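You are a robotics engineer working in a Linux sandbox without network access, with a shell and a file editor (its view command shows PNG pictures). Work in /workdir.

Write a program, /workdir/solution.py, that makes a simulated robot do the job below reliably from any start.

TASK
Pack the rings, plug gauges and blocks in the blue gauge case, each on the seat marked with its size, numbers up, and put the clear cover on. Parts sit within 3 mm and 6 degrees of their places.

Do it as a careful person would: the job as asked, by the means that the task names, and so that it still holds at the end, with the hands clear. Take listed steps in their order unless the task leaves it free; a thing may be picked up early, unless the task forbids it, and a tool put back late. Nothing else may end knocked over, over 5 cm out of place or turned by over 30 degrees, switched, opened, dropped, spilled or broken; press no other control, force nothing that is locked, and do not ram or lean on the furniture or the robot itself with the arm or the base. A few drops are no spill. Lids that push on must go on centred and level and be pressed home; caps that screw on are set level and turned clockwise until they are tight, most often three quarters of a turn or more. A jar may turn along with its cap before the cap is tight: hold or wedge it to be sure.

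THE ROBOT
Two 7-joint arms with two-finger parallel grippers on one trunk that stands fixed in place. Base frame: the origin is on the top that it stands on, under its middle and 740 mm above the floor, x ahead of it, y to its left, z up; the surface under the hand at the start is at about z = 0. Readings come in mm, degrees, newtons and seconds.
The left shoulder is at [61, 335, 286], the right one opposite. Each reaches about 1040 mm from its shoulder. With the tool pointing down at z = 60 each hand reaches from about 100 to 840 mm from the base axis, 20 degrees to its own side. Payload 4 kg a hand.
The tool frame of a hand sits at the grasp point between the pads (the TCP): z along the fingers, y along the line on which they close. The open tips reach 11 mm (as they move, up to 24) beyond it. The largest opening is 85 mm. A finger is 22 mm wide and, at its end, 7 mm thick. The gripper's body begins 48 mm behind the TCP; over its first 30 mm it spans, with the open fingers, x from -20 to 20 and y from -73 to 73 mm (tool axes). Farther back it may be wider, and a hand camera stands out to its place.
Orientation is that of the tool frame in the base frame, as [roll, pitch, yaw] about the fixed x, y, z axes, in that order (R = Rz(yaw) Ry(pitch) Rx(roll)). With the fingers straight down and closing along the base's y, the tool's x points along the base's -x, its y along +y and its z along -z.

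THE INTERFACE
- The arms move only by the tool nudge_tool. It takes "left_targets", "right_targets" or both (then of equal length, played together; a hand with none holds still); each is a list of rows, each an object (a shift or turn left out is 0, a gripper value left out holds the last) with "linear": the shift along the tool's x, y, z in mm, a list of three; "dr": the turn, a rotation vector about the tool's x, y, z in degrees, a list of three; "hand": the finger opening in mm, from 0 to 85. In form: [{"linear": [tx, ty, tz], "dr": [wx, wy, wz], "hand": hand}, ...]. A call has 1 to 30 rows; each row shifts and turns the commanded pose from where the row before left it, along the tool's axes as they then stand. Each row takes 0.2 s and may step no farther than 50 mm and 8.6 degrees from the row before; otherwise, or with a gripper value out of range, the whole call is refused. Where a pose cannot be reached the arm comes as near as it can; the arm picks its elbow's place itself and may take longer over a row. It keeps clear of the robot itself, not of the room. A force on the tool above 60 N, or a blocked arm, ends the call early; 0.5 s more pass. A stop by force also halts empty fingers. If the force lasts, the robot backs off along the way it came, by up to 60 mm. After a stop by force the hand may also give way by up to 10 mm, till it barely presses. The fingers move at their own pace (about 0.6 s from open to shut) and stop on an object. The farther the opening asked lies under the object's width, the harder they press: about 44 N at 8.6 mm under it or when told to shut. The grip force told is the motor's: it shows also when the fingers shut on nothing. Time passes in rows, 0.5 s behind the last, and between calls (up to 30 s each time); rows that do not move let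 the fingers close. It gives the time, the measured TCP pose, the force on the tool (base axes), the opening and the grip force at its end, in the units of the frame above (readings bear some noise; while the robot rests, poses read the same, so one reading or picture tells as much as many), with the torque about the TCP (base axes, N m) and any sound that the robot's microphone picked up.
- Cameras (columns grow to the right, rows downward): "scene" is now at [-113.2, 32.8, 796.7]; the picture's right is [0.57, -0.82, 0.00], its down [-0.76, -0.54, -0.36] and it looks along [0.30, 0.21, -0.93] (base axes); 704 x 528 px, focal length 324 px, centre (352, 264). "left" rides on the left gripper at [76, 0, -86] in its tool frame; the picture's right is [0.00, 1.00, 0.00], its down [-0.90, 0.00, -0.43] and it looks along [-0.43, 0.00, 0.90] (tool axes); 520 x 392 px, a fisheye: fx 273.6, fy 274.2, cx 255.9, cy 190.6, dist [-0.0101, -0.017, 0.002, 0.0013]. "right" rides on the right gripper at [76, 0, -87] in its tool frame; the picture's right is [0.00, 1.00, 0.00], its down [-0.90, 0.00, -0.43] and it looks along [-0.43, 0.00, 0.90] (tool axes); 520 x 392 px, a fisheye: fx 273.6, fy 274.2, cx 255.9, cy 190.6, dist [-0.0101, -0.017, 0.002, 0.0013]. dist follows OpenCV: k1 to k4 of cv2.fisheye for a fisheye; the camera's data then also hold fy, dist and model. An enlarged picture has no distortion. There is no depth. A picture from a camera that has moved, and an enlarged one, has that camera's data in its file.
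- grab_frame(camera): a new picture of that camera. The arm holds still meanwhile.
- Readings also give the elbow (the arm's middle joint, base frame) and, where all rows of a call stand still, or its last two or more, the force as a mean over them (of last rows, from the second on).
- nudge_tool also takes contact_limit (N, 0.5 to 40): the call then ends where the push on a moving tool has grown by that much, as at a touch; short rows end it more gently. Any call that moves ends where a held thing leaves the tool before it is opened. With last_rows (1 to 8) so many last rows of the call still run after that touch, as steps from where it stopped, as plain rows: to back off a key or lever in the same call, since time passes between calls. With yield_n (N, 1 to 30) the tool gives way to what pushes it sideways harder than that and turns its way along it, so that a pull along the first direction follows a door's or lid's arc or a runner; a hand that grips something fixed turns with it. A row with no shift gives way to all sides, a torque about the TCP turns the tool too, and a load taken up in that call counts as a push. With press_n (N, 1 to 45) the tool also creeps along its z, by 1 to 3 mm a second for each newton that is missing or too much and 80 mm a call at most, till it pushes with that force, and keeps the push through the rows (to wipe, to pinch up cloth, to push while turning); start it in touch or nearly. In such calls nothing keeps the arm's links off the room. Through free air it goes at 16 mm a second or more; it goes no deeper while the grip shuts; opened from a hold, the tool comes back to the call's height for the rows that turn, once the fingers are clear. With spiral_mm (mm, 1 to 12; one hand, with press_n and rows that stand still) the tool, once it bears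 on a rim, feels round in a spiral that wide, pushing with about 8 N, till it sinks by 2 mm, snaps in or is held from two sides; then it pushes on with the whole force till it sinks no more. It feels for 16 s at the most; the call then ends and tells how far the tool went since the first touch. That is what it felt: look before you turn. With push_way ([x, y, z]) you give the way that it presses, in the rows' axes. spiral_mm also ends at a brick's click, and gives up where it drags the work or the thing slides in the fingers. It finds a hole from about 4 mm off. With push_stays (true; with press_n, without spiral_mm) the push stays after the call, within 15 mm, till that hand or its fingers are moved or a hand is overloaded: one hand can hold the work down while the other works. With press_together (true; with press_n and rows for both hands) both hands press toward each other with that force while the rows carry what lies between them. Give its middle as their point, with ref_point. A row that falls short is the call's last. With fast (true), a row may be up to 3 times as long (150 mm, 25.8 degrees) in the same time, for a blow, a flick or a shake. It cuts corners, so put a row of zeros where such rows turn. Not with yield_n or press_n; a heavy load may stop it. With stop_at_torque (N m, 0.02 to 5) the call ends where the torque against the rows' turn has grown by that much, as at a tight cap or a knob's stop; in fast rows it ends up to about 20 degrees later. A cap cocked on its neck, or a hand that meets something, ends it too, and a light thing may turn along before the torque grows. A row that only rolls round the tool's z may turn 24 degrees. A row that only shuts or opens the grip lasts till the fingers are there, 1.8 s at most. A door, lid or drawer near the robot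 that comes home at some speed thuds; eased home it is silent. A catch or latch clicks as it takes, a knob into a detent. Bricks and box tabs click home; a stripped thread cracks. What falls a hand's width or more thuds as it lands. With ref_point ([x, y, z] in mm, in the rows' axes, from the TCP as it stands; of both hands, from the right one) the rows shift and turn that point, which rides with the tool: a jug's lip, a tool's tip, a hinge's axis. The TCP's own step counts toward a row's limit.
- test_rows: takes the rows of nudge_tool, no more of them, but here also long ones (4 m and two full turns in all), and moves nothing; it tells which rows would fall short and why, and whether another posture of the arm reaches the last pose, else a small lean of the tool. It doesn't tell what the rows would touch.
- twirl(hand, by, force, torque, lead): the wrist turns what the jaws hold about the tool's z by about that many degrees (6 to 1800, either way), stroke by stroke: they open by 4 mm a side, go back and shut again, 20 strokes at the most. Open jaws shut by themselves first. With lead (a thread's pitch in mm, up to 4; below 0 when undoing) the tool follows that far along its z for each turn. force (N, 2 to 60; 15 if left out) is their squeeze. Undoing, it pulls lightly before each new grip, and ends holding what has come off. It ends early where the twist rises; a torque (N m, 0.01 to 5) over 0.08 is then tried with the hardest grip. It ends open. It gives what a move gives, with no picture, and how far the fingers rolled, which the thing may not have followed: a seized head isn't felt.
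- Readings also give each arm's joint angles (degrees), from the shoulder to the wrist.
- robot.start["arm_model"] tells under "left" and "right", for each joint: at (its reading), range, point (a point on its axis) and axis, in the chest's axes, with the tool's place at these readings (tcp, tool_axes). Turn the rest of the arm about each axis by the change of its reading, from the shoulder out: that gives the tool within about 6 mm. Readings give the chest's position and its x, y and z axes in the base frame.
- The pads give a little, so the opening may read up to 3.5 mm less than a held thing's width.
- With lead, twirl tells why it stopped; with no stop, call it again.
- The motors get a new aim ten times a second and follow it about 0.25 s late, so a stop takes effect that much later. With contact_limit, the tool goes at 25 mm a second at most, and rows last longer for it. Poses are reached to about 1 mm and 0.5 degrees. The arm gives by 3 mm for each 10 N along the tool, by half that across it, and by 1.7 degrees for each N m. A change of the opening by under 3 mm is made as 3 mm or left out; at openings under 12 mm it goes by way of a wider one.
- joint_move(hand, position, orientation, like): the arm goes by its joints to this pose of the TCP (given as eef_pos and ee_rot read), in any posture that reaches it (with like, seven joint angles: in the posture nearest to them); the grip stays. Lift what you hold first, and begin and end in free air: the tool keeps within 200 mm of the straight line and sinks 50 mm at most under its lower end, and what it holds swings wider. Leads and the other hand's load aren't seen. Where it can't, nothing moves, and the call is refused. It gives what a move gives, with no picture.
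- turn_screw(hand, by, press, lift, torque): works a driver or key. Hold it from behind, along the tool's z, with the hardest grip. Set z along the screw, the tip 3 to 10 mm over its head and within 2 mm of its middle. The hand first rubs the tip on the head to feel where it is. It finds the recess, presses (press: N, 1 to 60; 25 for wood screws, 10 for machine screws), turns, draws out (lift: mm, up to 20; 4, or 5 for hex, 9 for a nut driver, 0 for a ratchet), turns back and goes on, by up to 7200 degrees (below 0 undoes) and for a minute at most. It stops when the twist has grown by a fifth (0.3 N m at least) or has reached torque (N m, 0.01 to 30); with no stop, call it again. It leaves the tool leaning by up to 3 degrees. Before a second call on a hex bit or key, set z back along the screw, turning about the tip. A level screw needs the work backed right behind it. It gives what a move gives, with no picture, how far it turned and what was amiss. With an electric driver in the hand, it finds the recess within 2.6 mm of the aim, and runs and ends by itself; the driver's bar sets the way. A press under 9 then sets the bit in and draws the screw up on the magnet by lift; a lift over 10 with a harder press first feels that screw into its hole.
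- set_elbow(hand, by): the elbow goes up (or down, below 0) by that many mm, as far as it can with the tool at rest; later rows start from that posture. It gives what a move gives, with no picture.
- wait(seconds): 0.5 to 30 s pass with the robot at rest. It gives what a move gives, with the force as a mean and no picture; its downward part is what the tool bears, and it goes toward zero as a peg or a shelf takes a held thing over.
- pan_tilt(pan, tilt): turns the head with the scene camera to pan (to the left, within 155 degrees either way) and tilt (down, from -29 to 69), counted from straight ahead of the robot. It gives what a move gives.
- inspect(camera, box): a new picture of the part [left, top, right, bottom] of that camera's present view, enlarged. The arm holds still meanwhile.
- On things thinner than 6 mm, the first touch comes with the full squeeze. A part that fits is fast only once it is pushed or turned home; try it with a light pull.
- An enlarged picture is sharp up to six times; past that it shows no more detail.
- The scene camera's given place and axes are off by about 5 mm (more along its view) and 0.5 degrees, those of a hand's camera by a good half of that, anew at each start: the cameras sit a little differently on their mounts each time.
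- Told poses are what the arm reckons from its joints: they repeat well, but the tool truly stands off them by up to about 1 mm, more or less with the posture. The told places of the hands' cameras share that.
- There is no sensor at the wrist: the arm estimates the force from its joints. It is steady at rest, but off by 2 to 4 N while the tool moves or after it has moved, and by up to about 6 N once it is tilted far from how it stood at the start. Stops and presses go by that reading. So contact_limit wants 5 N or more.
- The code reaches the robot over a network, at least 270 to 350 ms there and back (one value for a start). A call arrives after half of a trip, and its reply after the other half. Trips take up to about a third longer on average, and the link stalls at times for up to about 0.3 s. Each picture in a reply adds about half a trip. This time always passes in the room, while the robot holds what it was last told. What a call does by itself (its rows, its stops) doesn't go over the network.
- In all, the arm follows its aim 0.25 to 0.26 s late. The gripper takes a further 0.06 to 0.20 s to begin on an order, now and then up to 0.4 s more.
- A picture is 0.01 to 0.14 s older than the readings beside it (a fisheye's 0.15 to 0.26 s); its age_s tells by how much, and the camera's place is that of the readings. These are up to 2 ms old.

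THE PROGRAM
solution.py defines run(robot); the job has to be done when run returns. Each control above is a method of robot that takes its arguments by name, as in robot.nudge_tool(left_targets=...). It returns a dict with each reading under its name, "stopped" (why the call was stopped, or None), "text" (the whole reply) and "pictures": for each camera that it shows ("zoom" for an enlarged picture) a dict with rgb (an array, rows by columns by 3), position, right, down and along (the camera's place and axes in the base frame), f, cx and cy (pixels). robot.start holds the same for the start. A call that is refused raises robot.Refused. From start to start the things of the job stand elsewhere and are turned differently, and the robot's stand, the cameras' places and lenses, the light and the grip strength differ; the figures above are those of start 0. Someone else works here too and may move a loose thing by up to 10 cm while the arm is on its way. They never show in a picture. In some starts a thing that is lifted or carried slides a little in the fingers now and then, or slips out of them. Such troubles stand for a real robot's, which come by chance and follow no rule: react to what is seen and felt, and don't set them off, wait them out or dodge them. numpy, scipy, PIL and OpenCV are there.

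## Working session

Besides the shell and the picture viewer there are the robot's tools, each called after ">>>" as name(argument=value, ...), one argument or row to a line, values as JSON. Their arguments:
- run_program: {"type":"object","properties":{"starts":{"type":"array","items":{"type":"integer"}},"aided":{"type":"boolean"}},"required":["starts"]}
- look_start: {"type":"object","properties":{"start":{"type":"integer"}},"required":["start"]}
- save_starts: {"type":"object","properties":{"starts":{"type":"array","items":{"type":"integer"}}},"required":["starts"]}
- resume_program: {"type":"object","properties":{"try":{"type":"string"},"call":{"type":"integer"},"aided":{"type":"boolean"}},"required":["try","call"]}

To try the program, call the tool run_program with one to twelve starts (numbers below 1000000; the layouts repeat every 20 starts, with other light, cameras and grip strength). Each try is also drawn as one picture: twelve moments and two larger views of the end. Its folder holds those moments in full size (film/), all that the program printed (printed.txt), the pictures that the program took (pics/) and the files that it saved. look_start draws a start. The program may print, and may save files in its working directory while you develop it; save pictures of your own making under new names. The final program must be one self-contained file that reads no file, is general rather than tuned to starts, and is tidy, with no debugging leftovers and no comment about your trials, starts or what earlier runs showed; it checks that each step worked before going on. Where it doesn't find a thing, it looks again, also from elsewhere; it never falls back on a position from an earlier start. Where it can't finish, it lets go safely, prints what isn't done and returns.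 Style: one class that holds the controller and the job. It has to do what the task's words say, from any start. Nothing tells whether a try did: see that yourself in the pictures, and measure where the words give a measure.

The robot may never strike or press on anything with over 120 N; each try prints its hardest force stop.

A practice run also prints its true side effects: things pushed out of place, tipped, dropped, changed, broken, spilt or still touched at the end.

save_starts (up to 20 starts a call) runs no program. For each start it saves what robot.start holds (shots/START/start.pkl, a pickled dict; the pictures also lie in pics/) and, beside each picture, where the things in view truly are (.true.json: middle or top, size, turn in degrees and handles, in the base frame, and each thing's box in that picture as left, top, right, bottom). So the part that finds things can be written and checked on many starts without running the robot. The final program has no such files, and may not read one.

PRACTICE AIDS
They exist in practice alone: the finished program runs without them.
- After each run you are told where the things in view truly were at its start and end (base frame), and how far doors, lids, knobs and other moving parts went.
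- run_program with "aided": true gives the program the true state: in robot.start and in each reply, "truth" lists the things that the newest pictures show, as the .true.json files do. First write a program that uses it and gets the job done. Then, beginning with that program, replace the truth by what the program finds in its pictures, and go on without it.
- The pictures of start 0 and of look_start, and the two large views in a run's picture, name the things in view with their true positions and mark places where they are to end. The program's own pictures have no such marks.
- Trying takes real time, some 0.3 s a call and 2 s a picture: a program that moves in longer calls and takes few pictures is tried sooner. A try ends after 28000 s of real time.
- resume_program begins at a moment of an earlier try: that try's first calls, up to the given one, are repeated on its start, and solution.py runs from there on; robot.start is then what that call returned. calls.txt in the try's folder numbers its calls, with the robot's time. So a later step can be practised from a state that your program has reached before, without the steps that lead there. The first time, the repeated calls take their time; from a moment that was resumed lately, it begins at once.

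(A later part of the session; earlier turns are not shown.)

```bash
cd /workdir && sed -n '421,$p' src/p5_job.py; cat dev/tail.py dev/build.sh
```

```text
    def place_options(self, thing, goal, grip_pose, width, hands):
        """The thing's poses at the goal and, for each hand, the cost of each with its joints at the hover."""
        obstacles, ground = self.surroundings(thing, goal)
        poses = likenesses(thing.kind, goal)
        ways = np.array([shift(z=height) for height in (0, 20, 45, HOVER)]) @ (poses @ grip_pose)[:, None]
        common = hand_cost(ways, width + 10, obstacles, ground)
        options = {hand: self.reach_cost(hand, ways, obstacles) for hand in hands}
        return poses, {hand: (common + reach, joints) for hand, (reach, joints) in options.items()}

    def best_plan(self, thing, goal, limit):
        best = None
        own = placed(np.eye(4), solids_of(thing.kind, thing.size))
        for grip in grips(thing):
            if grip.cost > (best.cost if best else limit):
                break
            if clearance(apply(grip.pose, self.cargo(grip.width + 9)), own, 10).min() < 2:
                continue
            poses, places = self.place_options(thing, goal, grip.pose, grip.width, HANDS)
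            if not any(np.isfinite(costs).any() for costs, _ in places.values()):
                continue
            for hand, (costs, joints, openings) in self.pick_options(thing, grip).items():
                twist = abs(joints[:, None, 6] - places[hand][1][None, :, 6]) / 400
                totals = grip.cost + costs[:, None] + places[hand][0] + twist
                pick, place = np.unravel_index(totals.argmin(), totals.shape)
                if totals.min() < (best.cost if best else np.inf):
                    best = Record(cost=totals.min(), hand=hand, grip=grip, pose=grip.poses[pick], joints=joints[pick],
                                  opening=openings[pick], goal=poses[place])
        return best

    def plan(self, thing):
        """How to get the thing to its seat, or else to a place from where that can be done."""
        for direct in (True, False):
            for _ in range(8):
                goal = self.seat_of(thing) if direct else self.free_spot(thing)
                plan = self.best_plan(thing, goal, 4 if direct else np.inf)
                if plan is None:
                    break
                plan.direct = direct
                if self.hand not in (None, plan.hand) or all(
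                        self.can_reach(plan.hand, pose @ plan.grip.pose, plan.opening) for pose in (plan.pose, plan.goal)):
                    return plan
        raise RuntimeError(f"no arm can take the {thing.kind} where it is")

    # ------------------------------------------------------------ taking

    def follow(self, thing, view):
        """The thing as the view shows it, even if it has been moved."""
        before = list(self.things)
        self.take_stock(view)
        if among(thing, self.things):
            return thing
        fresh = [t for t in self.all_of(thing.kind, False) if not among(t, before)]
        if not fresh:
            raise RuntimeError(f"the {thing.kind} is no longer where it was")
        return min(fresh, key=lambda t: norm(middle_of(t) - middle_of(thing)))

    def line_up(self, thing):
        """Brings a hand to stand off from the thing, checks what and where it is, and gives the plan for it."""
        checked = False
        for _ in range(9):
            plan = self.plan(thing)
            if self.hand != plan.hand or plan.hand not in self.mounts:
                self.use(plan.hand)
                if plan.hand not in self.mounts:
                    self.calibrate()
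                checked = False
                continue
            tool = plan.pose @ plan.grip.pose
            stand_off = tool @ shift(z=-STAND_OFF)
            if checked and self.is_near(self.hand, stand_off):
                return thing, plan
            if not self.travel(stand_off, plan.joints, plan.opening, [tool]):
                self.barred.append((self.hand, tool))
                continue
            thing = self.follow(thing, self.look())
            if thing.kind == "plug":
                thing.size = self.read_number(thing)
            sizes = self.free_sizes(thing.kind)
            thing.size = sizes[0] if len(sizes) == 1 else thing.size
            checked = thing.kind == "cover" or thing.size in sizes
            if not checked:
                self.barred.append((self.hand, tool))
        raise RuntimeError(f"could not line up on the {thing.kind}")

    def take(self, thing):
        """Grips and lifts the thing; tells whether it can go straight to its seat."""
        thing, plan = self.line_up(thing)
        thing.pose = plan.pose
        tool = plan.pose @ plan.grip.pose
        self.glide([tool @ shift(z=-STAND_OFF), tool @ shift(z=-CLOSE_BY)], plan.opening)
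        seen = settle(self.view_for(thing, self.look()), thing, 6)
        if seen.score < 0.5 or apart(seen.pose, thing.pose)[0] > 5:
            raise RuntimeError(f"the {thing.kind} has moved")
        thing.pose = seen.pose
        tool = seen.pose @ plan.grip.pose
        self.glide([tool @ shift(z=8 - CLOSE_BY)])
        if not self.feel(tool, 9):
            raise RuntimeError(f"the fingers met something on their way round the {thing.kind}")
        self.set_fingers(0)
        if not -4.5 < self.opening() - plan.grip.width < 2:
            raise RuntimeError(f"the fingers did not close on the {thing.kind}")
        self.forget(thing)
        self.load = Record(thing=thing, hand=self.hand, width=plan.grip.width, pose=inv(self.tool()) @ thing.pose)
        self.load.pose[1, 3] = 0
        lifted = shift(z=10) @ self.aims[self.hand]
        self.glide([lifted, lifted @ shift(z=-60)], step=25)
        return plan.direct

    # ------------------------------------------------------------ setting down

    def carry(self, goal):
        """Brings the load to hover over the goal; gives its pose there, or None if the arm cannot do it."""
        for _ in range(5):
            grip = inv(self.load.pose)
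            poses, options = self.place_options(self.load.thing, goal, grip, self.load.width, [self.hand])
            costs, joints = options[self.hand]
            best = (costs + self.effort(self.hand, joints)).argmin()
            if not np.isfinite(costs[best]):
                break
            tool = poses[best] @ grip
            if self.travel(shift(z=HOVER) @ tool, joints[best], onward=[tool]):
                return poses[best]
            self.barred.append((self.hand, tool))
        return None

    def check_load(self, view):
        """Finds how the load sits in the fingers now: they give sideways, and it may have slid or swung."""
        tool, view = self.tool(), self.view_for(self.load.thing, view)
        thing, axes = changed(self.load.thing, pose=tool @ self.load.pose), turn(z=heading(tool))
        swing = 1.0 if thing.kind == "cover" else LOCKED
        seen = fit([view], thing, [SX, 1.5, SZ, swing, swing, swing], 3, axes)
        for spread in ([SX, 1.5, 8, swing, swing, swing], [2, 1.5, 4, swing, 6, swing]):
            if seen.score < 0.7:
                other = fit([view], thing, spread, 12, axes)
                seen = other if other.score > max(0.6, seen.score + 0.15) else seen
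        if seen.score > 0.4:
            self.load.pose = inv(tool) @ seen.pose
        return seen

    def aim_at(self, seat):
        """From a new picture: the tool's pose when the load sits at that seat, given in the case's frame."""
        view, case = self.look(), self.case()
        self.check_load(view)
        spread = 1 + case.doubt
        seen = fit([self.view_for(case, view)], case, [spread, spread, 0.5, LOCKED, LOCKED, spread / 4], 2 * spread)
        if seen.score < 0.6 and seen.seen > 20:
            case.doubt = 20
            raise RuntimeError("the case has been moved")
        self.move_case(seen.pose, 0.5)
        return seen.pose @ seat @ inv(self.load.pose)

    def insert(self, seat):
        """Lowers the load into the seat that it hovers over, and gives its pose there."""
        kind, seat = self.load.thing.kind, inv(self.case().pose) @ seat
        depth, home = ENGAGEMENT[kind], shift(z=-4 if kind == "cover" else -1.5)
        tool = self.aim_at(seat)
        self.glide([shift(z=depth + 30) @ tool], step=25)
        for attempt in range(5):
            self.glide([shift(z=depth + 5) @ tool], step=13)
            tool = self.aim_at(seat)
            lag = self.aims[self.hand] @ inv(self.tool())
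            probe = turn(z=90 * attempt) @ shift(x=0.9 * bool(attempt)) @ turn(z=-90 * attempt)
            self.play([probe @ lag @ shift(z=depth + 3) @ tool])
            for force in (10, 20):
                self.feel(shift(z=(home @ tool - self.tool())[2, 3]) @ self.aims[self.hand], force, 3)
                sunk = depth - (self.tool() - tool)[2, 3]
                if sunk > depth - 2:
                    return self.case().pose @ seat
                if sunk < 0.5:
                    break
        raise RuntimeError(f"the {kind} does not go into its seat")

    def let_go(self, pose):
        """Opens the fingers round the load, which rests at that pose, and draws the hand up."""
        thing, width, self.load = self.load.thing, self.load.width, None
        thing.pose, thing.doubt = pose, 1.5
        self.set_fingers(width + 10)
        self.glide([shift(z=HOVER) @ self.aims[self.hand]], step=25)
        self.things.append(thing)
        return thing

    def set_aside(self):
        """Stands the load on a clear place of the table."""
        spot = self.carry(self.free_spot(self.load.thing))
        if spot is None:
            raise RuntimeError(f"found no place to set the {self.load.thing.kind} down")
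        self.check_load(self.look())
        tool = spot @ inv(self.load.pose)
        self.glide([shift(z=15) @ tool], step=25)
        self.feel(shift(z=-2) @ tool, 8, 3)
        self.let_go(spot)

    def pack(self, thing):
        """Takes the thing to its seat, or at least nearer to it."""
        seat = self.carry(self.seat_of(self.load.thing)) if self.take(thing) else None
        if seat is None:
            return self.set_aside()
        thing = self.let_go(self.insert(seat))
        seen = fit([self.view_for(thing, self.look())], thing, [3, 3, 0.5, LOCKED, LOCKED, 2], 5)
        thing.packed = seen.score > 0.5 and apart(seen.pose, thing.pose)[0] < 2.5
        if not thing.packed:
            raise RuntimeError(f"the {thing.kind} does not sit in its seat")

    # ------------------------------------------------------------ the job

    def missing(self):
        wanted = {"case": 1, "cover": 1, "stand": 1, "block": 2, "plug": 4, "ring": 3}
        return [kind for kind, count in wanted.items() if len(self.all_of(kind)) < count]

    def next_thing(self):
        """The loose thing to deal with next: the cover once every seat is filled."""
        kinds = [kind for kind in PARTS if self.free_sizes(kind)] or ["cover"]
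        if not self.things:
            self.survey()
            self.search(lambda: not self.missing(), (300, 0))
        elif not all(self.all_of(kind, False) for kind in kinds + ["case"]):
            self.survey()
            self.search(lambda: all(self.all_of(kind, False) for kind in kinds + ["case"]), (300, 0))
        if not self.all_of("case"):
            return None
        shoulder = (60, 330 * SIDE.get(self.hand, 0))
        return min((t for kind in kinds for t in self.all_of(kind, False)), default=None,
                   key=lambda t: (t.setbacks // 2, kinds.index(t.kind), norm(t.pose[:2, 3] - shoulder)))

    def recover(self):
        """After a setback: frees the hand, backs it off and looks again."""
        if self.hand is None:
            return
        if not self.load or self.opening() < self.load.width - 5:
            self.load = None
            self.set_fingers(np.clip(self.opening() + 8, 30, 85))
        height = self.tool()[2, 3]
        if height < 170:
            way = shift(z=190 - height) @ self.aims[self.hand] if self.load else self.aims[self.hand] @ shift(z=height - 190)
            self.glide([way], step=25)
        if not self.load:
            self.take_stock(self.look())
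        if self.case().doubt >= 20:
            self.survey()

    def step(self):
        """Deals with one thing; tells whether there may be more to do."""
        if self.load:
            self.use(self.load.hand)
            self.set_aside()
        self.current = self.next_thing()
        if self.current:
            self.pack(self.current)
        return self.current and not self.all_of("cover", True)

    def run(self):
        troubled = False
        for _ in range(40):
            try:
                if troubled:
                    self.recover()
                troubled = False
                if not self.step():
                    break
            except (RuntimeError, self.robot.Refused) as setback:
                print(f"Trying again: {setback}.")
                troubled = True
                if self.current:
                    self.current.setbacks += 1
        if self.hand:
            self.park()
        left = [f"{kind} {size}" for kind in PARTS for size in self.free_sizes(kind)]
        left += [] if self.all_of("cover", True) else ["the cover"]
        print("Not done: " + ", ".join(left) if left else "All gauges are packed and the cover is on.")


def run(robot):
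    GaugePacker(robot).run()

import os
SX,SZ=float(os.environ.get("SX",0.1)),float(os.environ.get("SZ",1))


# ======================= development logging =======================
import pickle, time, traceback


def brief(pose):
    return f"{np.round(pose[:3, 3], 1).tolist()} r{np.round(rotation_vector(pose), 1).tolist()}"


class Dev(GaugePacker):
    def __init__(self, robot):
        super().__init__(robot)
        self.log, self.truth, self.file = [], [], open("dev.txt", "w")
        JOB[:] = [self]
        self.keep("start", {}, robot.start)

    def say(self, *a):
        print(f"[{len(self.log) - 1} {self.readings['clock']:.0f}s]", *a, file=self.file, flush=True)

    def keep(self, name, args, reply):
        slim = dict(reply)
        slim["pictures"] = {k: {a: b for a, b in p.items() if a != "rgb"} for k, p in (reply.get("pictures") or {}).items()}
        self.log.append((name, args, slim))

    def call(self, name, **a):
        try:
            r = super().call(name, **a)
        except self.robot.Refused as e:
            self.log.append((name, a, str(e)))
            self.say("REFUSED", name, e)
            raise
        self.keep(name, a, r)
        if r.get("truth"):
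            self.truth = r["truth"]
            if self.load and name == "nudge_tool":
                self.watch()
        if r.get("stopped"):
            self.say("  stopped:", r["stopped"][8:70], np.round(self.tool()[:3, 3], 1))
        if name == "test_rows" and "every row" not in r["text"]:
            self.say("  test:", r["text"][:230].replace("\n", " "))
        if name == "joint_move":
            self.say("  joint_move", np.round(a["like"]), np.round(self.joints()))
        if "sound" in r.get("text", "").lower() or "thud" in r.get("text", ""):
            self.say("  SOUND", [l for l in r["text"].split("\n") if "ound" in l or "thud" in l])
        return r

    def watch(self):
        t = self.nearest(self.load.thing, self.tool() @ self.load.pose)
        if t:
            now = np.r_[apply(inv(self.tool()), [t["centre"]])[0], t["tilt"]]
            old = getattr(self.load, "true", now)
            if norm(now[:3] - old[:3]) > 2.2 or abs(now[3] - old[3]) > 2:
                self.say("  TRUE SLIDE", np.round(now - old, 1), "w", self.opening(), t["centre"], t["tilt"], t["yaw"], "tool", np.round(self.tool()[:3, 3]))
                old = now
            self.load.true = old

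    def nearest(self, thing, pose):
        name = {"ring": "setting ring", "plug": "plug gauge", "block": "length block", "cover": "dust cover", "case": "gauge case"}[thing.kind]
        mid = point_of(pose, z={"case": 24}.get(thing.kind) or HEIGHT[thing.kind] / 2)
        return min((t for t in self.truth if t["name"] == name), key=lambda t: norm(t["centre"] - mid), default=None)

    def true_of(self, thing, pose):
        name = {"ring": "setting ring", "plug": "plug gauge", "block": "length block", "cover": "dust cover", "case": "gauge case"}[thing.kind]
        mid = point_of(pose, z={"case": 24}.get(thing.kind) or HEIGHT[thing.kind] / 2)
        c = [t for t in self.truth if t["name"] == name]
        if not c:
            return ""
        t = min(c, key=lambda t: norm(t["centre"] - mid))
        return f"TRUE-EST {np.round(t['centre'] - mid, 1).tolist()} tilt {t['tilt']} (est {lean(pose):.1f})" + (
            f" dyaw {(t['yaw'] - heading(pose) + 90) % 180 - 90:.1f}" if thing.kind in ("block", "cover", "case") else "")

    def list(self):
        return " ".join(f"{t.kind[:2]}{t.size or ''}{'*' * int(t.packed)}({t.pose[0, 3]:.0f},{t.pose[1, 3]:.0f}{',%.0f' % t.pose[2, 3] if abs(t.pose[2, 3]) > 1 and not t.packed else ''}{' lying' * int(lean(t.pose) > 30)})" for t in self.things if not t.packed)

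    def survey(self):
        super().survey(); self.say("survey", self.list())

    def search(self, found, near):
        n = len(self.log); r = super().search(found, near)
        if len(self.log) > n: self.say("search", r, self.list())
        return r

    def calibrate(self):
        super().calibrate(); self.say("calibrated", self.hand, brief(self.mounts[self.hand]), "case", brief(self.case().pose), list(self.numbers))

    def line_up(self, thing):
        self.say("==", thing.kind, thing.size, np.round(thing.pose[:3, 3]))
        thing, p = super().line_up(thing)
        self.say(f"lined up {thing.kind} {thing.size} {p.hand} tilt {180 - lean(p.grip.pose):.0f} cost {p.cost:.1f} direct {p.direct}", np.round(thing.pose[:3, 3], 1), self.true_of(thing, thing.pose), np.round(self.joints()))
        return thing, p

    def read_number(self, plug):
        r = super().read_number(plug); self.say("  read", r); return r

    def held(self, view, spread, reach):
        r = super().held(view, spread, reach)
        now = inv(self.tool()) @ r.pose
        self.say(f"  held s{r.score:.2f} n{r.seen} w{self.opening():.1f} d", np.round((now - self.load.pose)[:3, 3], 1), np.round(rotation_vector(now @ inv(self.load.pose)), 1), self.true_of(r, r.pose))
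        return r

    def insert(self, seat):
        r = super().insert(seat)
        self.say("  inserted; foot-seat", np.round((self.tool() @ self.load.pose)[:3, 3] - r[:3, 3], 1), "seat shift", np.round(r[:3, 3] - seat[:3, 3], 1), "F", self.readings[self.hand + "_wrist_force"])
        return r

    def pack(self, thing):
        try:
            super().pack(thing)
            t = self.things[-1]
            self.say("  done", t.packed, self.true_of(t, t.pose))
        except RuntimeError as e:
            self.say("SETBACK", e); raise

    def recover(self):
        super().recover(); self.say("recovered", self.list())
        self.count = getattr(self, "count", 0) + 1
        if self.count >= 7: raise ValueError("too many setbacks")


plain_fit = fit


def fit(views, thing, *a, **k):
    import sys
    r = plain_fit(views, thing, *a, **k)
    f = sys._getframe(1)
    who = f.f_code.co_name if f.f_code.co_name != "settle" else f.f_back.f_code.co_name
    if who in ("aim_at", "pack", "take") and JOB:
        JOB[0].say(f"  fit {who} {r.kind} s{r.score:.2f} n{r.seen} labels {(r.marks[0][:, 6] > 1).sum() // 2} moved", brief(inv(thing.pose) @ r.pose))
    return r


JOB = []


def run(robot):
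    job, t0 = Dev(robot), time.time()
    try:
        job.run()
    except Exception:
        job.say(traceback.format_exc()); print(traceback.format_exc()[-150:])
    job.say(f"end; real {time.time() - t0:.0f}s cpu {time.process_time():.0f}s")
    pickle.dump(job.log, open("log.pkl", "wb"))
#!/bin/bash
cd /workdir
if [ "$1" = final ]; then cat src/p[1-5]_*.py > solution.py; else cat src/p[1-5]_*.py dev/tail.py > solution.py; fi
python3 -m py_compile solution.py && wc -l solution.py
```

```bash
cd /workdir && cat dev/t_aim.py dev/lib.py dev/replay.py dev/t_held.py; nproc; free -g; ls /tmp/*.pkl 2>/dev/null; ls runs/014_start7 runs/014_start7/pics | head -30
```

```text
"""cache the job's state at each aim_at of a run; evaluate the current source's aim against the truth"""
import sys,os,copy; from replay import *
import numpy as np
def cache(run):
    f=f'/tmp/aim_{run}.pkl'
    if os.path.exists(f): return pickle.load(open(f,'rb'))
    os.chdir('/tmp'); G,r,log=load(run,True); out=[]; P=G['GaugePacker']; aim,look=P.aim_at,P.look; last=[]
    def lk(self,*a,**k):
        v=look(self,*a,**k); last[:]=[v]; return v
    def aim_at(self,seat,*a):
        st=copy.deepcopy({k:getattr(self,k) for k in('things','load','hand','mounts','lenses','arms','aims')}); st['readings']={k:v for k,v in self.readings.items() if k!='pictures'}
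        try: return aim(self,seat,*a)
        finally:
            v=copy.copy(last[0]); v.tones={}; v.rgb=v.rgb.astype(np.float16); out.append((r.i,st,v,seat,self.truth))
    P.aim_at,P.look=aim_at,lk
    try: G['Dev'](r).run()
    except (End,ValueError): pass
    pickle.dump(out,open(f,'wb')); return out
if __name__=='__main__':
    from lib import *
    import lib
    rows=[]; imgs=[]; want=sys.argv[2] if len(sys.argv)>2 else None
    for run in sys.argv[1].split(','):
        prev=None
        for i,st,v,seat,truth in cache(run):
            g=GaugePacker.__new__(GaugePacker); vars(g).update(st); v.rgb=v.rgb.astype(np.float32); g.look=lambda *a,**k:v
            kind=g.load.thing.kind; key=(kind,g.load.thing.size); low=(g.tool()@g.load.pose)[2,3]<seat[2,3]+45
            if prev and prev[0]==key and low: g.load=prev[1]
            fits=[]; f0=lib.fit
            def spy(views,*a,**k): r=f0(views,*a,**k); fits.append((views[0],r)); return r
            lib.fit=spy; before=g.load.pose.copy(); tool=g.aim_at(seat); lib.fit=f0; prev=(key,g.load)
            T=truth_things(truth); cs=[t for t in T if t.kind=='case']
            mid=point_of(g.tool()@g.load.pose,z=HEIGHT[kind]/2)
            tr=min((t for t in truth if KIND.get(t['name'])==kind),key=lambda t:norm(t['centre']-mid))
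            if not cs or tr['tilt']>1: continue
            e_part=tr['centre']-mid; e_seat=(cs[0].pose@seat-tool@g.load.pose)[:3,3]
            R=turn(z=heading(g.tool()))[:3,:3]; e=(e_part-e_seat)@R
            tilt=lean(g.tool()@g.load.pose)
            if low: rows.append((kind,run,*e,fits[0][1].score,tilt))
            if want==kind:
                print(run,i,key,'low' if low else 'top',f'tilt{180-lean(g.tool()):.0f} err',np.round(e,1),'part',np.round(e_part@R,1),' '.join(f's{f.score:.2f}n{f.seen}' for _,f in fits),'d',np.round((g.load.pose-before)[:3,3],1),f'lean {tilt:.1f}')
                if low: s=np.ptp(silhouette(*fits[-2]),axis=0).max()*1.35; imgs.append(show(vars(lib),*fits[-2],260/s,s))
    for k in ('block','plug','ring','cover'):
        a=np.array([r[2:] for r in rows if r[0]==k]); print(k,len(a),'mean',a[:,:3].mean(0).round(2),'sd',a[:,:3].std(0).round(2),'max',norm(a[:,:2],axis=1).max().round(1),'score',np.percentile(a[:,3],[0,10,50]).round(2),'lean max',a[:,4].max().round(1))
    for run in sys.argv[1].split(','):
        a=np.array([r[2:5] for r in rows if r[1]==run]); print(run,a.mean(0).round(2),a.std(0).round(2))
    if imgs: sheet(imgs[:18],cols=6,size=260)
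import glob,json,pickle,time,sys
src=''.join(open(f).read() for f in sorted(glob.glob('/workdir/src/p[1-5]_*.py')))
exec(compile(src,'lib','exec'))
KIND={'setting ring':'ring','plug gauge':'plug','length block':'block','dust cover':'cover','gauge case':'case','plug gauge stand':'stand'}
def truth_things(lst):
    out=[]
    for t in lst:
        k=KIND.get(t['name'])
        if not k: continue
        size={'ring':lambda:{45:20,50:25,56:30}.get(round(t['size'][0])),'block':lambda:round(max(t['size'])),'plug':lambda:20 if t['size'][0]>19 else None}.get(k,lambda:None)()
        out.append(Record(kind=k,size=size,pose=shift(t['centre'][0],t['centre'][1],t['foot_top_z'][0])@turn(z=t['yaw']),packed=False,doubt=2,setbacks=0))
    return out
def layout(n):
    seen=[]
    for c in ('scene','left','right'):
        for t in json.load(open(f'/workdir/shots/{n}/pics/000_{c}.true.json'))['things']:
            if not any(s['name']==t['name'] and s['centre']==t['centre'] for s in seen): seen.append(t)
    return truth_things(seen)
def tool_of(r,h):
    p=shift(*r[h+'_eef_pos']); p[:3,:3]=Rotation.from_euler('xyz',r[h+'_ee_rot'],degrees=True).as_matrix(); return p
def pic(f): return list(pickle.load(open(f,'rb'))['pictures'].values())[0]
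def draw(view,things,img=None):
    img=np.ascontiguousarray(np.clip(view.rgb,0,255).astype(np.uint8)) if img is None else img
    for t in things:
        px=project(view,apply(t.pose,outline_of(t.kind,t.size)))
        cv2.polylines(img,[cv2.convexHull(np.int32(np.clip(px,-2000,2000)*16))],True,(255,0,255),1,cv2.LINE_AA,4)
        if t.kind=='cover': cv2.polylines(img,[np.int32(np.clip(project(view,apply(t.pose,np.vstack([a+np.linspace(0,1,12)[:,None]*(b-a) for a,b in zip(rectangle(112.9,92.9,4.5),np.roll(rectangle(112.9,92.9,4.5),-1,0))]))),-2000,2000)*16)],True,(255,0,255),1,cv2.LINE_AA,4)
        cv2.putText(img,f'{t.kind[0]}{t.size or ""} {getattr(t,"score",0):.2f}',tuple(int(v) for v in np.clip(px.max(0),0,900)),0,0.4,(255,255,0),1)
    return img
def compare(found,truth):
    out=[]
    for f in found:
        c=[t for t in truth if t.kind==f.kind]
        t=min(c,key=lambda t:norm(t.pose[:2,3]-f.pose[:2,3])) if c else None
        d=f.pose[:3,3]-t.pose[:3,3] if t else np.full(3,999)
        a=(heading(f.pose)-heading(t.pose)+90)%180-90 if t and f.kind not in('plug','ring') else 0
        bad=norm(d)>20 or (f.kind!='plug' and f.size!=t.size) or abs(a)>5 or lean(f.pose)>5
        out.append((bad,f'{f.kind}{f.size or ""} s{f.score:.2f} o{getattr(f,"overlap",0):.2f} n{f.seen} d{np.round(d[:2],1)} z{f.pose[2,3]:.0f} a{a:.1f}'+(f' BAD at {np.round(f.pose[:3,3])} lean {lean(f.pose):.0f}' if bad else ''),t))
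    return out
"""replay(run, upto) -> job object driven by a logged run; fits are recorded in FITS as (call, views, result)"""
import glob,pickle,os,sys
SRC=''.join(open(f).read() for f in sorted(glob.glob('/workdir/src/p[1-5]_*.py')))
class End(BaseException): pass
def load(run, own=False):
    d=glob.glob(f'/workdir/runs/{run}*')[0]
    G={}
    exec(compile(open(d+'/solution.py').read() if own else SRC+open('/workdir/dev/tail.py').read(),'sol','exec'),G)
    import cv2
    log=pickle.load(open(d+'/log.pkl','rb'))
    files=sorted(f for f in glob.glob(d+'/pics/*.png') if not os.path.basename(f).startswith('000'))
    k=0
    for i,(n,a,r) in enumerate(log):
        if isinstance(r,str): continue
        for c,p in r['pictures'].items():
            if i==0: p['file']=f'{d}/pics/000_{c}.png'
            else: p['file']=files[k]; k+=1
    class R:
        class Refused(Exception): pass
        def __init__(s): s.i=0; s.start=s.full(log[0][2]); s.upto=len(log)-1
        def full(s,r):
            r=dict(r); r['pictures']={c:{**p,'rgb':cv2.imread(p['file'])[...,::-1]} for c,p in r['pictures'].items()}; return r
        def __getattr__(s,name):
            def f(**a):
                s.i+=1
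                if s.i>s.upto: raise End('end')
                if log[s.i][0]!=name: raise End(f'diverged at {s.i}: {name} vs {log[s.i][0]}')
                if isinstance(log[s.i][2],str): raise s.Refused(log[s.i][2])
                return s.full(log[s.i][2])
            return f
    return G,R(),log
def replay(run,upto=None,own=False,since=0):
    os.chdir('/tmp'); G,r,log=load(run,own)
    if upto: r.upto=upto
    fits=[]; fit0=G['fit']
    def fit(views,thing,*a,**k):
        out=fit0(views,thing,*a,**k)
        if r.i>=since: fits.append((r.i,views,thing,out,a,sys._getframe(1).f_code.co_name+'<'+sys._getframe(2).f_code.co_name))
        return out
    G['fit']=fit
    job=G['Dev'](r)
    try: job.run()
    except (End,ValueError) as e: print(e)
    G['fit']=fit0
    return G,job,fits,log
def show(G,view,res,zoom=3,size=130,k=0):
    import numpy as np,cv2
    m=res.marks[k]; px=G['project'](view,G['apply'](res.pose,m[:,:3])); e=G['misses'](view,m,res.pose)
    allpx=G['silhouette'](view,res); c=(allpx.max(0)+allpx.min(0))/2
    if res.kind in('case','cover'): zoom,size,c=1,520,np.array([260,196])
    M=np.array([[zoom,0,zoom*(size/2-c[0])],[0,zoom,zoom*(size/2-c[1])]],float)
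    img=cv2.warpAffine(np.clip(view.rgb,0,255).astype(np.uint8),M,(int(zoom*size),)*2,flags=cv2.INTER_CUBIC)
    for p,mm,ee in zip(px,m,e):
        a=M@np.r_[p,1]; b=M@np.r_[p-ee*mm[3:5],1]
        cv2.circle(img,tuple(np.int32(a)),1,(255,0,255) if mm[6] else (0,0,255),-1)
        if mm[6] and abs(ee)>0.8: cv2.line(img,tuple(np.int32(a)),tuple(np.int32(b)),(255,255,0),1)
    cv2.putText(img,f'{res.kind}{res.size} s{res.score:.2f} n{res.seen}',(4,14),0,0.5,(255,255,0),1)
    return img
def sheet(imgs,path='/workdir/pics/a.png',cols=4,size=390):
    import numpy as np,cv2
    imgs=[cv2.resize(i,(size,size*i.shape[0]//i.shape[1]),interpolation=cv2.INTER_AREA) for i in imgs]
    h=max(i.shape[0] for i in imgs)
    out=np.zeros((h*-(-len(imgs)//cols),size*min(cols,len(imgs)),3),np.uint8)
    for k,i in enumerate(imgs): out[k//cols*h:k//cols*h+i.shape[0],k%cols*size:k%cols*size+size]=i
    cv2.imwrite(path,out[...,::-1])
"""cache the views of held()/take/insert/pack fits of a run, then refit with the current source"""
import sys,os,copy; from replay import *
import numpy as np
def cache(run):
    f=f'/tmp/fits_{run}.pkl'
    if os.path.exists(f): return pickle.load(open(f,'rb'))
    try: G,job,fits,log=replay(run,None,True)
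    except ValueError: raise
    out=[]
    for i,views,thing,res,a,who in fits:
        if 'explain' in who or 'genexpr' in who: continue
        v=copy.copy(views[0]); v.tones={}; v.rgb=v.rgb.astype(np.float16); out.append((i,v,copy.deepcopy(thing),a,who,res.score))
    pickle.dump(out,open(f,'wb')); return out
if __name__=='__main__':
    from lib import *
    import lib
    imgs=[]
    for run in sys.argv[1].split(','):
        last=None
        for i,v,thing,a,who,old in cache(run):
            if thing.kind!=sys.argv[2] or sys.argv[3] not in who or i==last: continue
            last=i; v.rgb=v.rgb.astype(np.float32); v.lookalikes=getattr(v,"lookalikes",[])
            if len(sys.argv)>4: a=(eval(sys.argv[4]),)+tuple(a[1:])
            r=fit([v],thing,*a); ax=a[2] if len(a)>2 else np.eye(4); d=inv(ax)@r.pose; d0=inv(ax)@thing.pose
            print(run,i,who,f'{thing.size} s{old:.2f}->{r.score:.2f} n{r.seen} foot',np.round((d-d0)[:3,3],1),np.round(rotation_vector(d@inv(d0)),1))
            s=np.ptp(silhouette(v,r),axis=0).max()*1.35; imgs.append(show(vars(lib),v,r,260/s,s))
    if imgs: sheet(imgs[:18],cols=6,size=260)
2
               total        used        free      shared  buff/cache   available
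Mem:               3           0           2           0           1           3
Swap:              0           0           0
/tmp/aim_014_start10.pkl
/tmp/aim_014_start11.pkl
/tmp/aim_014_start16.pkl
/tmp/aim_014_start17.pkl
/tmp/aim_014_start18.pkl
/tmp/aim_014_start7.pkl
/tmp/fits_013_start2.pkl
/tmp/fits_013_start5.pkl
/tmp/fits_013_start7.pkl
/tmp/views_011.pkl
/tmp/views_012.pkl
runs/014_start7:
calls.txt
dev.txt
film
film.png
log.pkl
pics
printed.txt
solution.py

runs/014_start7/pics:
000_left.json
000_left.png
000_right.json
000_right.png
000_scene.json
000_scene.png
008_scene.json
008_scene.png
009_zoom.json
009_zoom.png
010_zoom.json
010_zoom.png
011_zoom.json
011_zoom.png
018_left.json
018_left.png
019_zoom.json
019_zoom.png
023_left.json
```

```bash
cd /workdir && for k in 7 10 11 16 17 18; do echo == $k; grep -E "SLIDE|SETBACK|stopped|inserted" runs/014_start$k/dev.txt | cut -c1-150; done | head -150; diff <(sed -n '/def held/,/def let_go/p' runs/014_start7/solution.py | head -60) /dev/null | head -70
```

```text
== 7
[43 68s]   inserted; foot-seat [ 0.4 -0.3  0.3] seat shift [-0.1  0.5 -0. ] F [-1.3, 1.8, 4.1]
[67 98s]   inserted; foot-seat [ 0.2 -0.3  0.1] seat shift [ 0.2 -0.9  0. ] F [-0.2, 1.1, 2.2]
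[92 128s]   inserted; foot-seat [ 0.1 -0.2  0.2] seat shift [0.1 1.3 0. ] F [-1.3, 1.6, 2.8]
[95 132s] SETBACK no arm can take the plug where it is
[120 163s]   inserted; foot-seat [-0.5  0.1 -0.1] seat shift [ 0.7 -0.8  0. ] F [-1.8, 2.4, 2.4]
[139 184s]   TRUE SLIDE [0.3 0.2 2.2 0. ] w 16.7 [383.0, -175.0, 129.0] 0 145.0 tool [ 383. -175.  156.]
[145 191s]   inserted; foot-seat [ 0. -0. -0.] seat shift [-0.2  0.3 -0. ] F [-1.9, 2.5, 1.1]
[170 221s]   stopped: in row 7 (left hand): the force on the tool changed by as much [ 383.7 -280.2   89.7]
[171 223s]   TRUE SLIDE [-0.5  0.3 -0.2  3. ] w 20.1 [383.0, -279.0, 52.0] 3 -162.0 tool [ 384. -280.   76.]
[171 223s]   inserted; foot-seat [-0.1  0.2 -2.2] seat shift [ 0.1 -0.8  0. ] F [-2.7, 1.3, -4.0]
[195 253s]   inserted; foot-seat [ 0.4 -0.4  0.2] seat shift [-1.2  0.5  0. ] F [-3.1, -0.2, 0.8]
[219 283s]   inserted; foot-seat [ 0.4  0.4 -0.1] seat shift [ 0.6 -0.8  0. ] F [-3.2, 2.1, 1.0]
[243 315s]   inserted; foot-seat [ 0.2 -0.4  0. ] seat shift [-0.5  1.2  0. ] F [-3.0, -0.6, -1.1]
[278 369s]   stopped: in row 10 (right hand): the force on the tool changed by as mu [ 315.9 -199.7  119.7]
[278 369s]   inserted; foot-seat [ 1.1 -0.3 -0. ] seat shift [-0.   0.1  0. ] F [0.2, 0.3, -3.2]
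== 10
[42 64s]   inserted; foot-seat [ 0.2  0.1 -0.3] seat shift [ 0.2 -0.6  0. ] F [0.5, -0.7, 1.3]
[66 97s]   inserted; foot-seat [ 0.6 -0.2 -0.8] seat shift [ 0.1  1.  -0. ] F [0.0, -0.2, 0.4]
[91 129s]   inserted; foot-seat [ 0.5 -0.  -0.2] seat shift [ 0. -0.  0.] F [2.1, -1.4, 6.2]
[116 159s]   inserted; foot-seat [-0.6 -0.5 -0.4] seat shift [0.2 0.8 0. ] F [-0.5, 0.2, 3.4]
[141 191s]   inserted; foot-seat [ 0.4  0.5 -0.4] seat shift [ 0.6 -2.1  0. ] F [-0.4, 4.3, 1.4]
[166 226s]   inserted; foot-seat [ 0.2  0.8 -0.5] seat shift [-0.2  0.2  0. ] F [0.4, -1.6, 7.2]
[190 258s]   inserted; foot-seat [-0.  -0.  -0.3] seat shift [-0.7  0.1  0. ] F [0.5, 0.0, 2.5]
[214 291s]   inserted; foot-seat [ 0.1  0.4 -0.5] seat shift [-0.2  0.2  0. ] F [-0.6, -1.0, 3.5]
[238 324s]   inserted; foot-seat [-0.5  0.4 -0.9] seat shift [-0.2  0.   0. ] F [-0.9, 1.0, 2.4]
[256 349s]   TRUE SLIDE [-0.1 -0.2  6.4  0. ] w 18.0 [317.0, -100.0, 140.0] 0 -90.0 tool [317. -97. 199.]
[262 358s]   stopped: in row 9 (right hand): the force on the tool changed by as muc [315.9 -96.2 126.3]
[262 358s]   inserted; foot-seat [0.7 0.9 0.7] seat shift [ 0.   0.2 -0. ] F [0.0, -1.0, 0.4]
== 11
[60 89s]   inserted; foot-seat [-0.4 -0.4 -0.2] seat shift [0.3 1.1 0. ] F [-0.4, 1.2, 0.4]
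[84 122s]   inserted; foot-seat [ 0.6 -0.3 -0.6] seat shift [ 0.8 -0.2  0. ] F [-2.3, 0.3, -0.6]
[109 154s]   inserted; foot-seat [ 0.3  0.2 -0.2] seat shift [-0.2  0.1  0. ] F [-1.7, 2.3, 2.5]
[134 186s]   inserted; foot-seat [-0.2 -0.2 -0.3] seat shift [-0.   0.7  0. ] F [-0.8, 1.6, 2.9]
[159 216s]   inserted; foot-seat [ 0.1 -0.4 -0.8] seat shift [ 0.1 -0.4  0. ] F [-0.3, 2.1, 3.2]
[184 247s]   inserted; foot-seat [-0.2 -0.  -0.4] seat shift [ 0.1 -0.5  0. ] F [-1.2, 1.5, 3.2]
[208 278s]   inserted; foot-seat [ 0.1 -0.2  0.1] seat shift [-1.  1.  0.] F [0.4, 0.1, -1.1]
[232 310s]   inserted; foot-seat [-0.1 -0.4 -0.3] seat shift [-0.7 -1.6  0. ] F [-0.7, 3.0, -0.3]
[256 344s]   inserted; foot-seat [-0.2 -0.6 -0.8] seat shift [0.8 0.9 0. ] F [0.3, -1.6, 0.7]
[280 376s]   stopped: in row 10 (right hand): the force on the tool changed by as mu [ 315.3 -202.3  118.5]
[280 376s]   inserted; foot-seat [ 0.1 -0.3  1.4] seat shift [-0.3 -0.5 -0. ] F [-0.3, 2.1, -4.3]
== 16
[32 49s] SETBACK the block has moved
[56 78s]   inserted; foot-seat [-0.1  0.5  0. ] seat shift [ 0.  -0.4  0. ] F [-0.6, 1.0, 2.4]
[80 108s]   inserted; foot-seat [-0.5 -0.2  0. ] seat shift [0.2 0.8 0. ] F [0.8, 0.2, 2.2]
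[105 138s]   inserted; foot-seat [ 0.7  0.1 -0.2] seat shift [-0.9 -0.2  0. ] F [0.0, -0.2, 3.6]
[130 167s]   inserted; foot-seat [ 0.1 -0.3 -0. ] seat shift [0.2 0.3 0. ] F [1.3, 0.4, 0.5]
[155 196s]   inserted; foot-seat [0.4 0.2 0.1] seat shift [ 0.  -0.6  0. ] F [-0.5, 0.2, 1.3]
[180 226s]   inserted; foot-seat [ 0.8  0.2 -0. ] seat shift [0.3 0.8 0. ] F [0.4, -1.3, 2.9]
[204 258s]   inserted; foot-seat [-0.2  0.6 -0.2] seat shift [ 0.5 -0.9  0. ] F [-1.0, -0.2, 1.2]
[227 290s]   TRUE SLIDE [-0.2 -1.4  0.4  7. ] w 54.7 [381.0, 320.0, 62.0] 7 146.0 tool [379. 317.  80.]
[228 293s]   TRUE SLIDE [-0.8  0.4 -0.2 -5. ] w 54.0 [380.0, 319.0, 53.0] 2 150.0 tool [378. 317.  71.]
[228 293s]   stopped: in row 6 (right hand): the force on the tool changed by as muc [378.5 316.8  70.6]
[234 300s]   stopped: in row 6 (right hand): the force on the tool changed by as muc [377.7 316.7  70.3]
[235 302s]   inserted; foot-seat [-0.6 -0.1 -0.7] seat shift [ 0.5  1.  -0. ] F [-1.9, -2.0, -1.0]
[251 322s]   stopped: in row 5 (right hand): the held thing left the tool; the comma [582.4  80.6  94.6]
[251 322s] SETBACK the ring slipped out of the fingers
[275 350s]   inserted; foot-seat [-0.2  0.4  0.1] seat shift [-0.  -0.9  0. ] F [-0.4, -1.0, 1.4]
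[316 416s]   stopped: in row 10 (left hand): the force on the tool changed by as muc [335.  251.1 120.3]
[316 416s]   inserted; foot-seat [ 0.5  0.7 -0. ] seat shift [-0.3 -0.2  0. ] F [-1.0, 0.6, -4.3]
== 17
[54 82s]   inserted; foot-seat [-0.3 -0.3 -0.2] seat shift [-0.2  0.4 -0. ] F [0.4, 0.5, 1.4]
[78 114s]   inserted; foot-seat [0.1 0.1 0. ] seat shift [ 0.7 -0.7  0. ] F [-2.6, -1.2, 0.3]
[103 147s]   inserted; foot-seat [ 0.1  0.2 -0.4] seat shift [0.3 0.6 0. ] F [0.0, 1.0, 3.1]
[128 179s]   stopped: in row 6 (left hand): the force on the tool changed by as much [ 385.1 -275.    91.2]
[129 181s]   inserted; foot-seat [-0.5  0.7 -0.1] seat shift [-0.1 -0.1  0. ] F [-1.1, 3.4, 3.9]
[154 214s]   inserted; foot-seat [-0.5 -0.4 -0.1] seat shift [-0.2  0.8  0. ] F [-1.6, 1.9, 2.7]
[179 248s]   inserted; foot-seat [-0.3 -0.6 -0.1] seat shift [ 0.6 -0.5  0. ] F [-3.1, 2.2, 2.3]
[203 282s]   inserted; foot-seat [ 0.6 -0.3 -0.1] seat shift [-0.4 -1.  -0. ] F [0.4, 0.5, 4.3]
[227 316s]   inserted; foot-seat [ 0.6  0.  -0.2] seat shift [-0.7 -0.1  0. ] F [0.8, -0.2, 1.3]
[251 348s]   inserted; foot-seat [ 0.1 -0.2 -0.1] seat shift [0.1 0.3 0. ] F [-0.3, 1.4, 3.2]
[290 418s]   stopped: in row 9 (right hand): the force on the tool changed by as muc [ 314.7 -198.7  119.3]
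[290 418s]   inserted; foot-seat [-0.5  0.3  0.1] seat shift [ 0.6 -0.1  0. ] F [0.2, 0.0, -1.0]
== 18
[10 15s] SETBACK no arm can take the block where it is
[10 15s] SETBACK no arm can take the block where it is
[43 72s]   TRUE SLIDE [-0.2  0.2 -0.3  6. ] w 20.0 [320.0, 298.0, 46.0] 6 -90.0 tool [320. 293.  71.]
[43 72s]   stopped: in row 4 (left hand): the force on the tool changed by as much [320.1 292.9  70.8]
[46 75s]   TRUE SLIDE [ 0.1  0.   0.6 -5. ] w 20.0 [320.0, 296.0, 49.0] 1 -90.0 tool [320. 294.  75.]
[47 76s]   inserted; foot-seat [ 0.3  0.2 -0.3] seat shift [-0.9 -0.3  0. ] F [-0.2, -0.8, 3.1]
[72 107s]   inserted; foot-seat [ 0.3 -0.3 -0. ] seat shift [ 0.3 -0.8  0. ] F [0.8, 3.2, 2.6]
[97 139s]   inserted; foot-seat [ 0.9  0.1 -1.3] seat shift [0.2 1.  0. ] F [-1.8, -0.1, -0.2]
[116 161s]   TRUE SLIDE [ 43.3 -27.9  66.9   2. ] w 0.0 [547.0, 215.0, 33.0] 2 -132.0 tool [514. 202. 135.]
[116 161s]   stopped: in row 4 (left hand): the held thing left the tool; the comman [514.5 201.8 134.6]
[116 161s] SETBACK the plug slipped out of the fingers
[141 193s]   inserted; foot-seat [ 0.6 -0.   0.2] seat shift [-0.4 -0.4  0. ] F [0.2, 0.5, 4.3]
[166 225s]   inserted; foot-seat [ 1.  -0.2 -0.2] seat shift [ 0.1 -0.3  0. ] F [-0.9, 0.6, 6.9]
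[193 269s]   stopped: in row 5 (right hand): the held thing left the tool; the comma [167.1 254.2  94.2]
[193 269s] SETBACK the ring slipped out of the fingers
[210 287s] SETBACK the ring has moved
[236 330s]   inserted; foot-seat [ 0.4 -0.3 -0.2] seat shift [ 2.2 -1.1  0. ] F [1.0, 1.9, 2.9]
[252 351s]   stopped: in row 5 (left hand): the held thing left the tool; the comman [154.1 198.2  87.9]
[252 351s] SETBACK the ring slipped out of the fingers
[278 390s]   inserted; foot-seat [-0.3  0.3  0.2] seat shift [-1.6  0.5  0. ] F [-0.7, -0.6, -0.3]
1,60d0
<     def held(self, view, spread, reach):
<         """The thing in the hand as the view shows it; spread is along and about the tool's axes."""
<         thing = changed(self.load.thing, pose=self.tool() @ self.load.pose)
<         return fit([self.view_for(self.load.thing, view)], thing, spread, reach, self.tool())
< 
<     # ------------------------------------------------------------ setting down
< 
<     def carry(self, goal):
<         """Brings the load to hover over the goal; gives its pose there, or None if the arm cannot do it."""
<         for _ in range(5):
<             grip = inv(self.load.pose)
<             poses, options = self.place_options(self.load.thing, goal, grip, self.load.width, [self.hand])
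<             costs, joints = options[self.hand]
<             best = (costs + self.effort(self.hand, joints)).argmin()
<             if not np.isfinite(costs[best]):
<                 break
<             tool = poses[best] @ grip
<             if self.travel(shift(z=HOVER) @ tool, joints[best], onward=[tool]):
<                 return poses[best]
<             self.barred.append((self.hand, tool))
<         return None
< 
<     def check_load(self, view):
<         """Finds how the load sits in the fingers now."""
<         swing = 1.5 if self.load.thing.kind == "cover" else LOCKED
<         seen = self.held(view, [2, 1.5, LOCKED, swing, swing, swing], 3)
<         if seen.score < 0.6 or abs((inv(self.tool()) @ seen.pose - self.load.pose)[0, 3]) > 1.5:
<             seen = self.held(view, [2, 1, 8, swing, 3, swing], 10)
<         self.load.pose = inv(self.tool()) @ seen.pose
< 
<     def aim_at(self, seat):
<         """From a new picture: the tool's pose when the load sits at that seat, given in the case's frame."""
<         view, case = self.look(), self.case()
<         self.check_load(view)
<         spread = 1 + case.doubt
<         seen = fit([self.view_for(case, view)], case, [spread, spread, 0.5, LOCKED, LOCKED, spread / 4], 2 * spread)
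<         if seen.score < 0.6 and seen.seen > 20:
<             case.doubt = 20
<             raise RuntimeError("the case has been moved")
<         self.move_case(seen.pose, 0.5)
<         return seen.pose @ seat @ inv(self.load.pose)
< 
<     def insert(self, seat):
<         """Lowers the load into the seat that it hovers over, and gives its pose there."""
<         kind, seat = self.load.thing.kind, inv(self.case().pose) @ seat
<         depth, home = ENGAGEMENT[kind], shift(z=-4 if kind == "cover" else -1.5)
<         tool = self.aim_at(seat)
<         self.glide([shift(z=depth + 30) @ tool], step=25)
<         for attempt in range(5):
<             self.glide([shift(z=depth + 5) @ tool], step=13)
<             tool = self.aim_at(seat)
<             lag = self.aims[self.hand] @ inv(self.tool())
<             probe = turn(z=90 * attempt) @ shift(x=0.9 * bool(attempt)) @ turn(z=-90 * attempt)
<             self.play([probe @ lag @ shift(z=depth + 3) @ tool])
<             for force in (10, 20):
<                 self.feel(shift(z=(home @ tool - self.tool())[2, 3]) @ self.aims[self.hand], force, 3)
<                 sunk = depth - (self.tool() - tool)[2, 3]
<                 if sunk > depth - 2:
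<                     return self.case().pose @ seat
<                 if sunk < 0.5:
```

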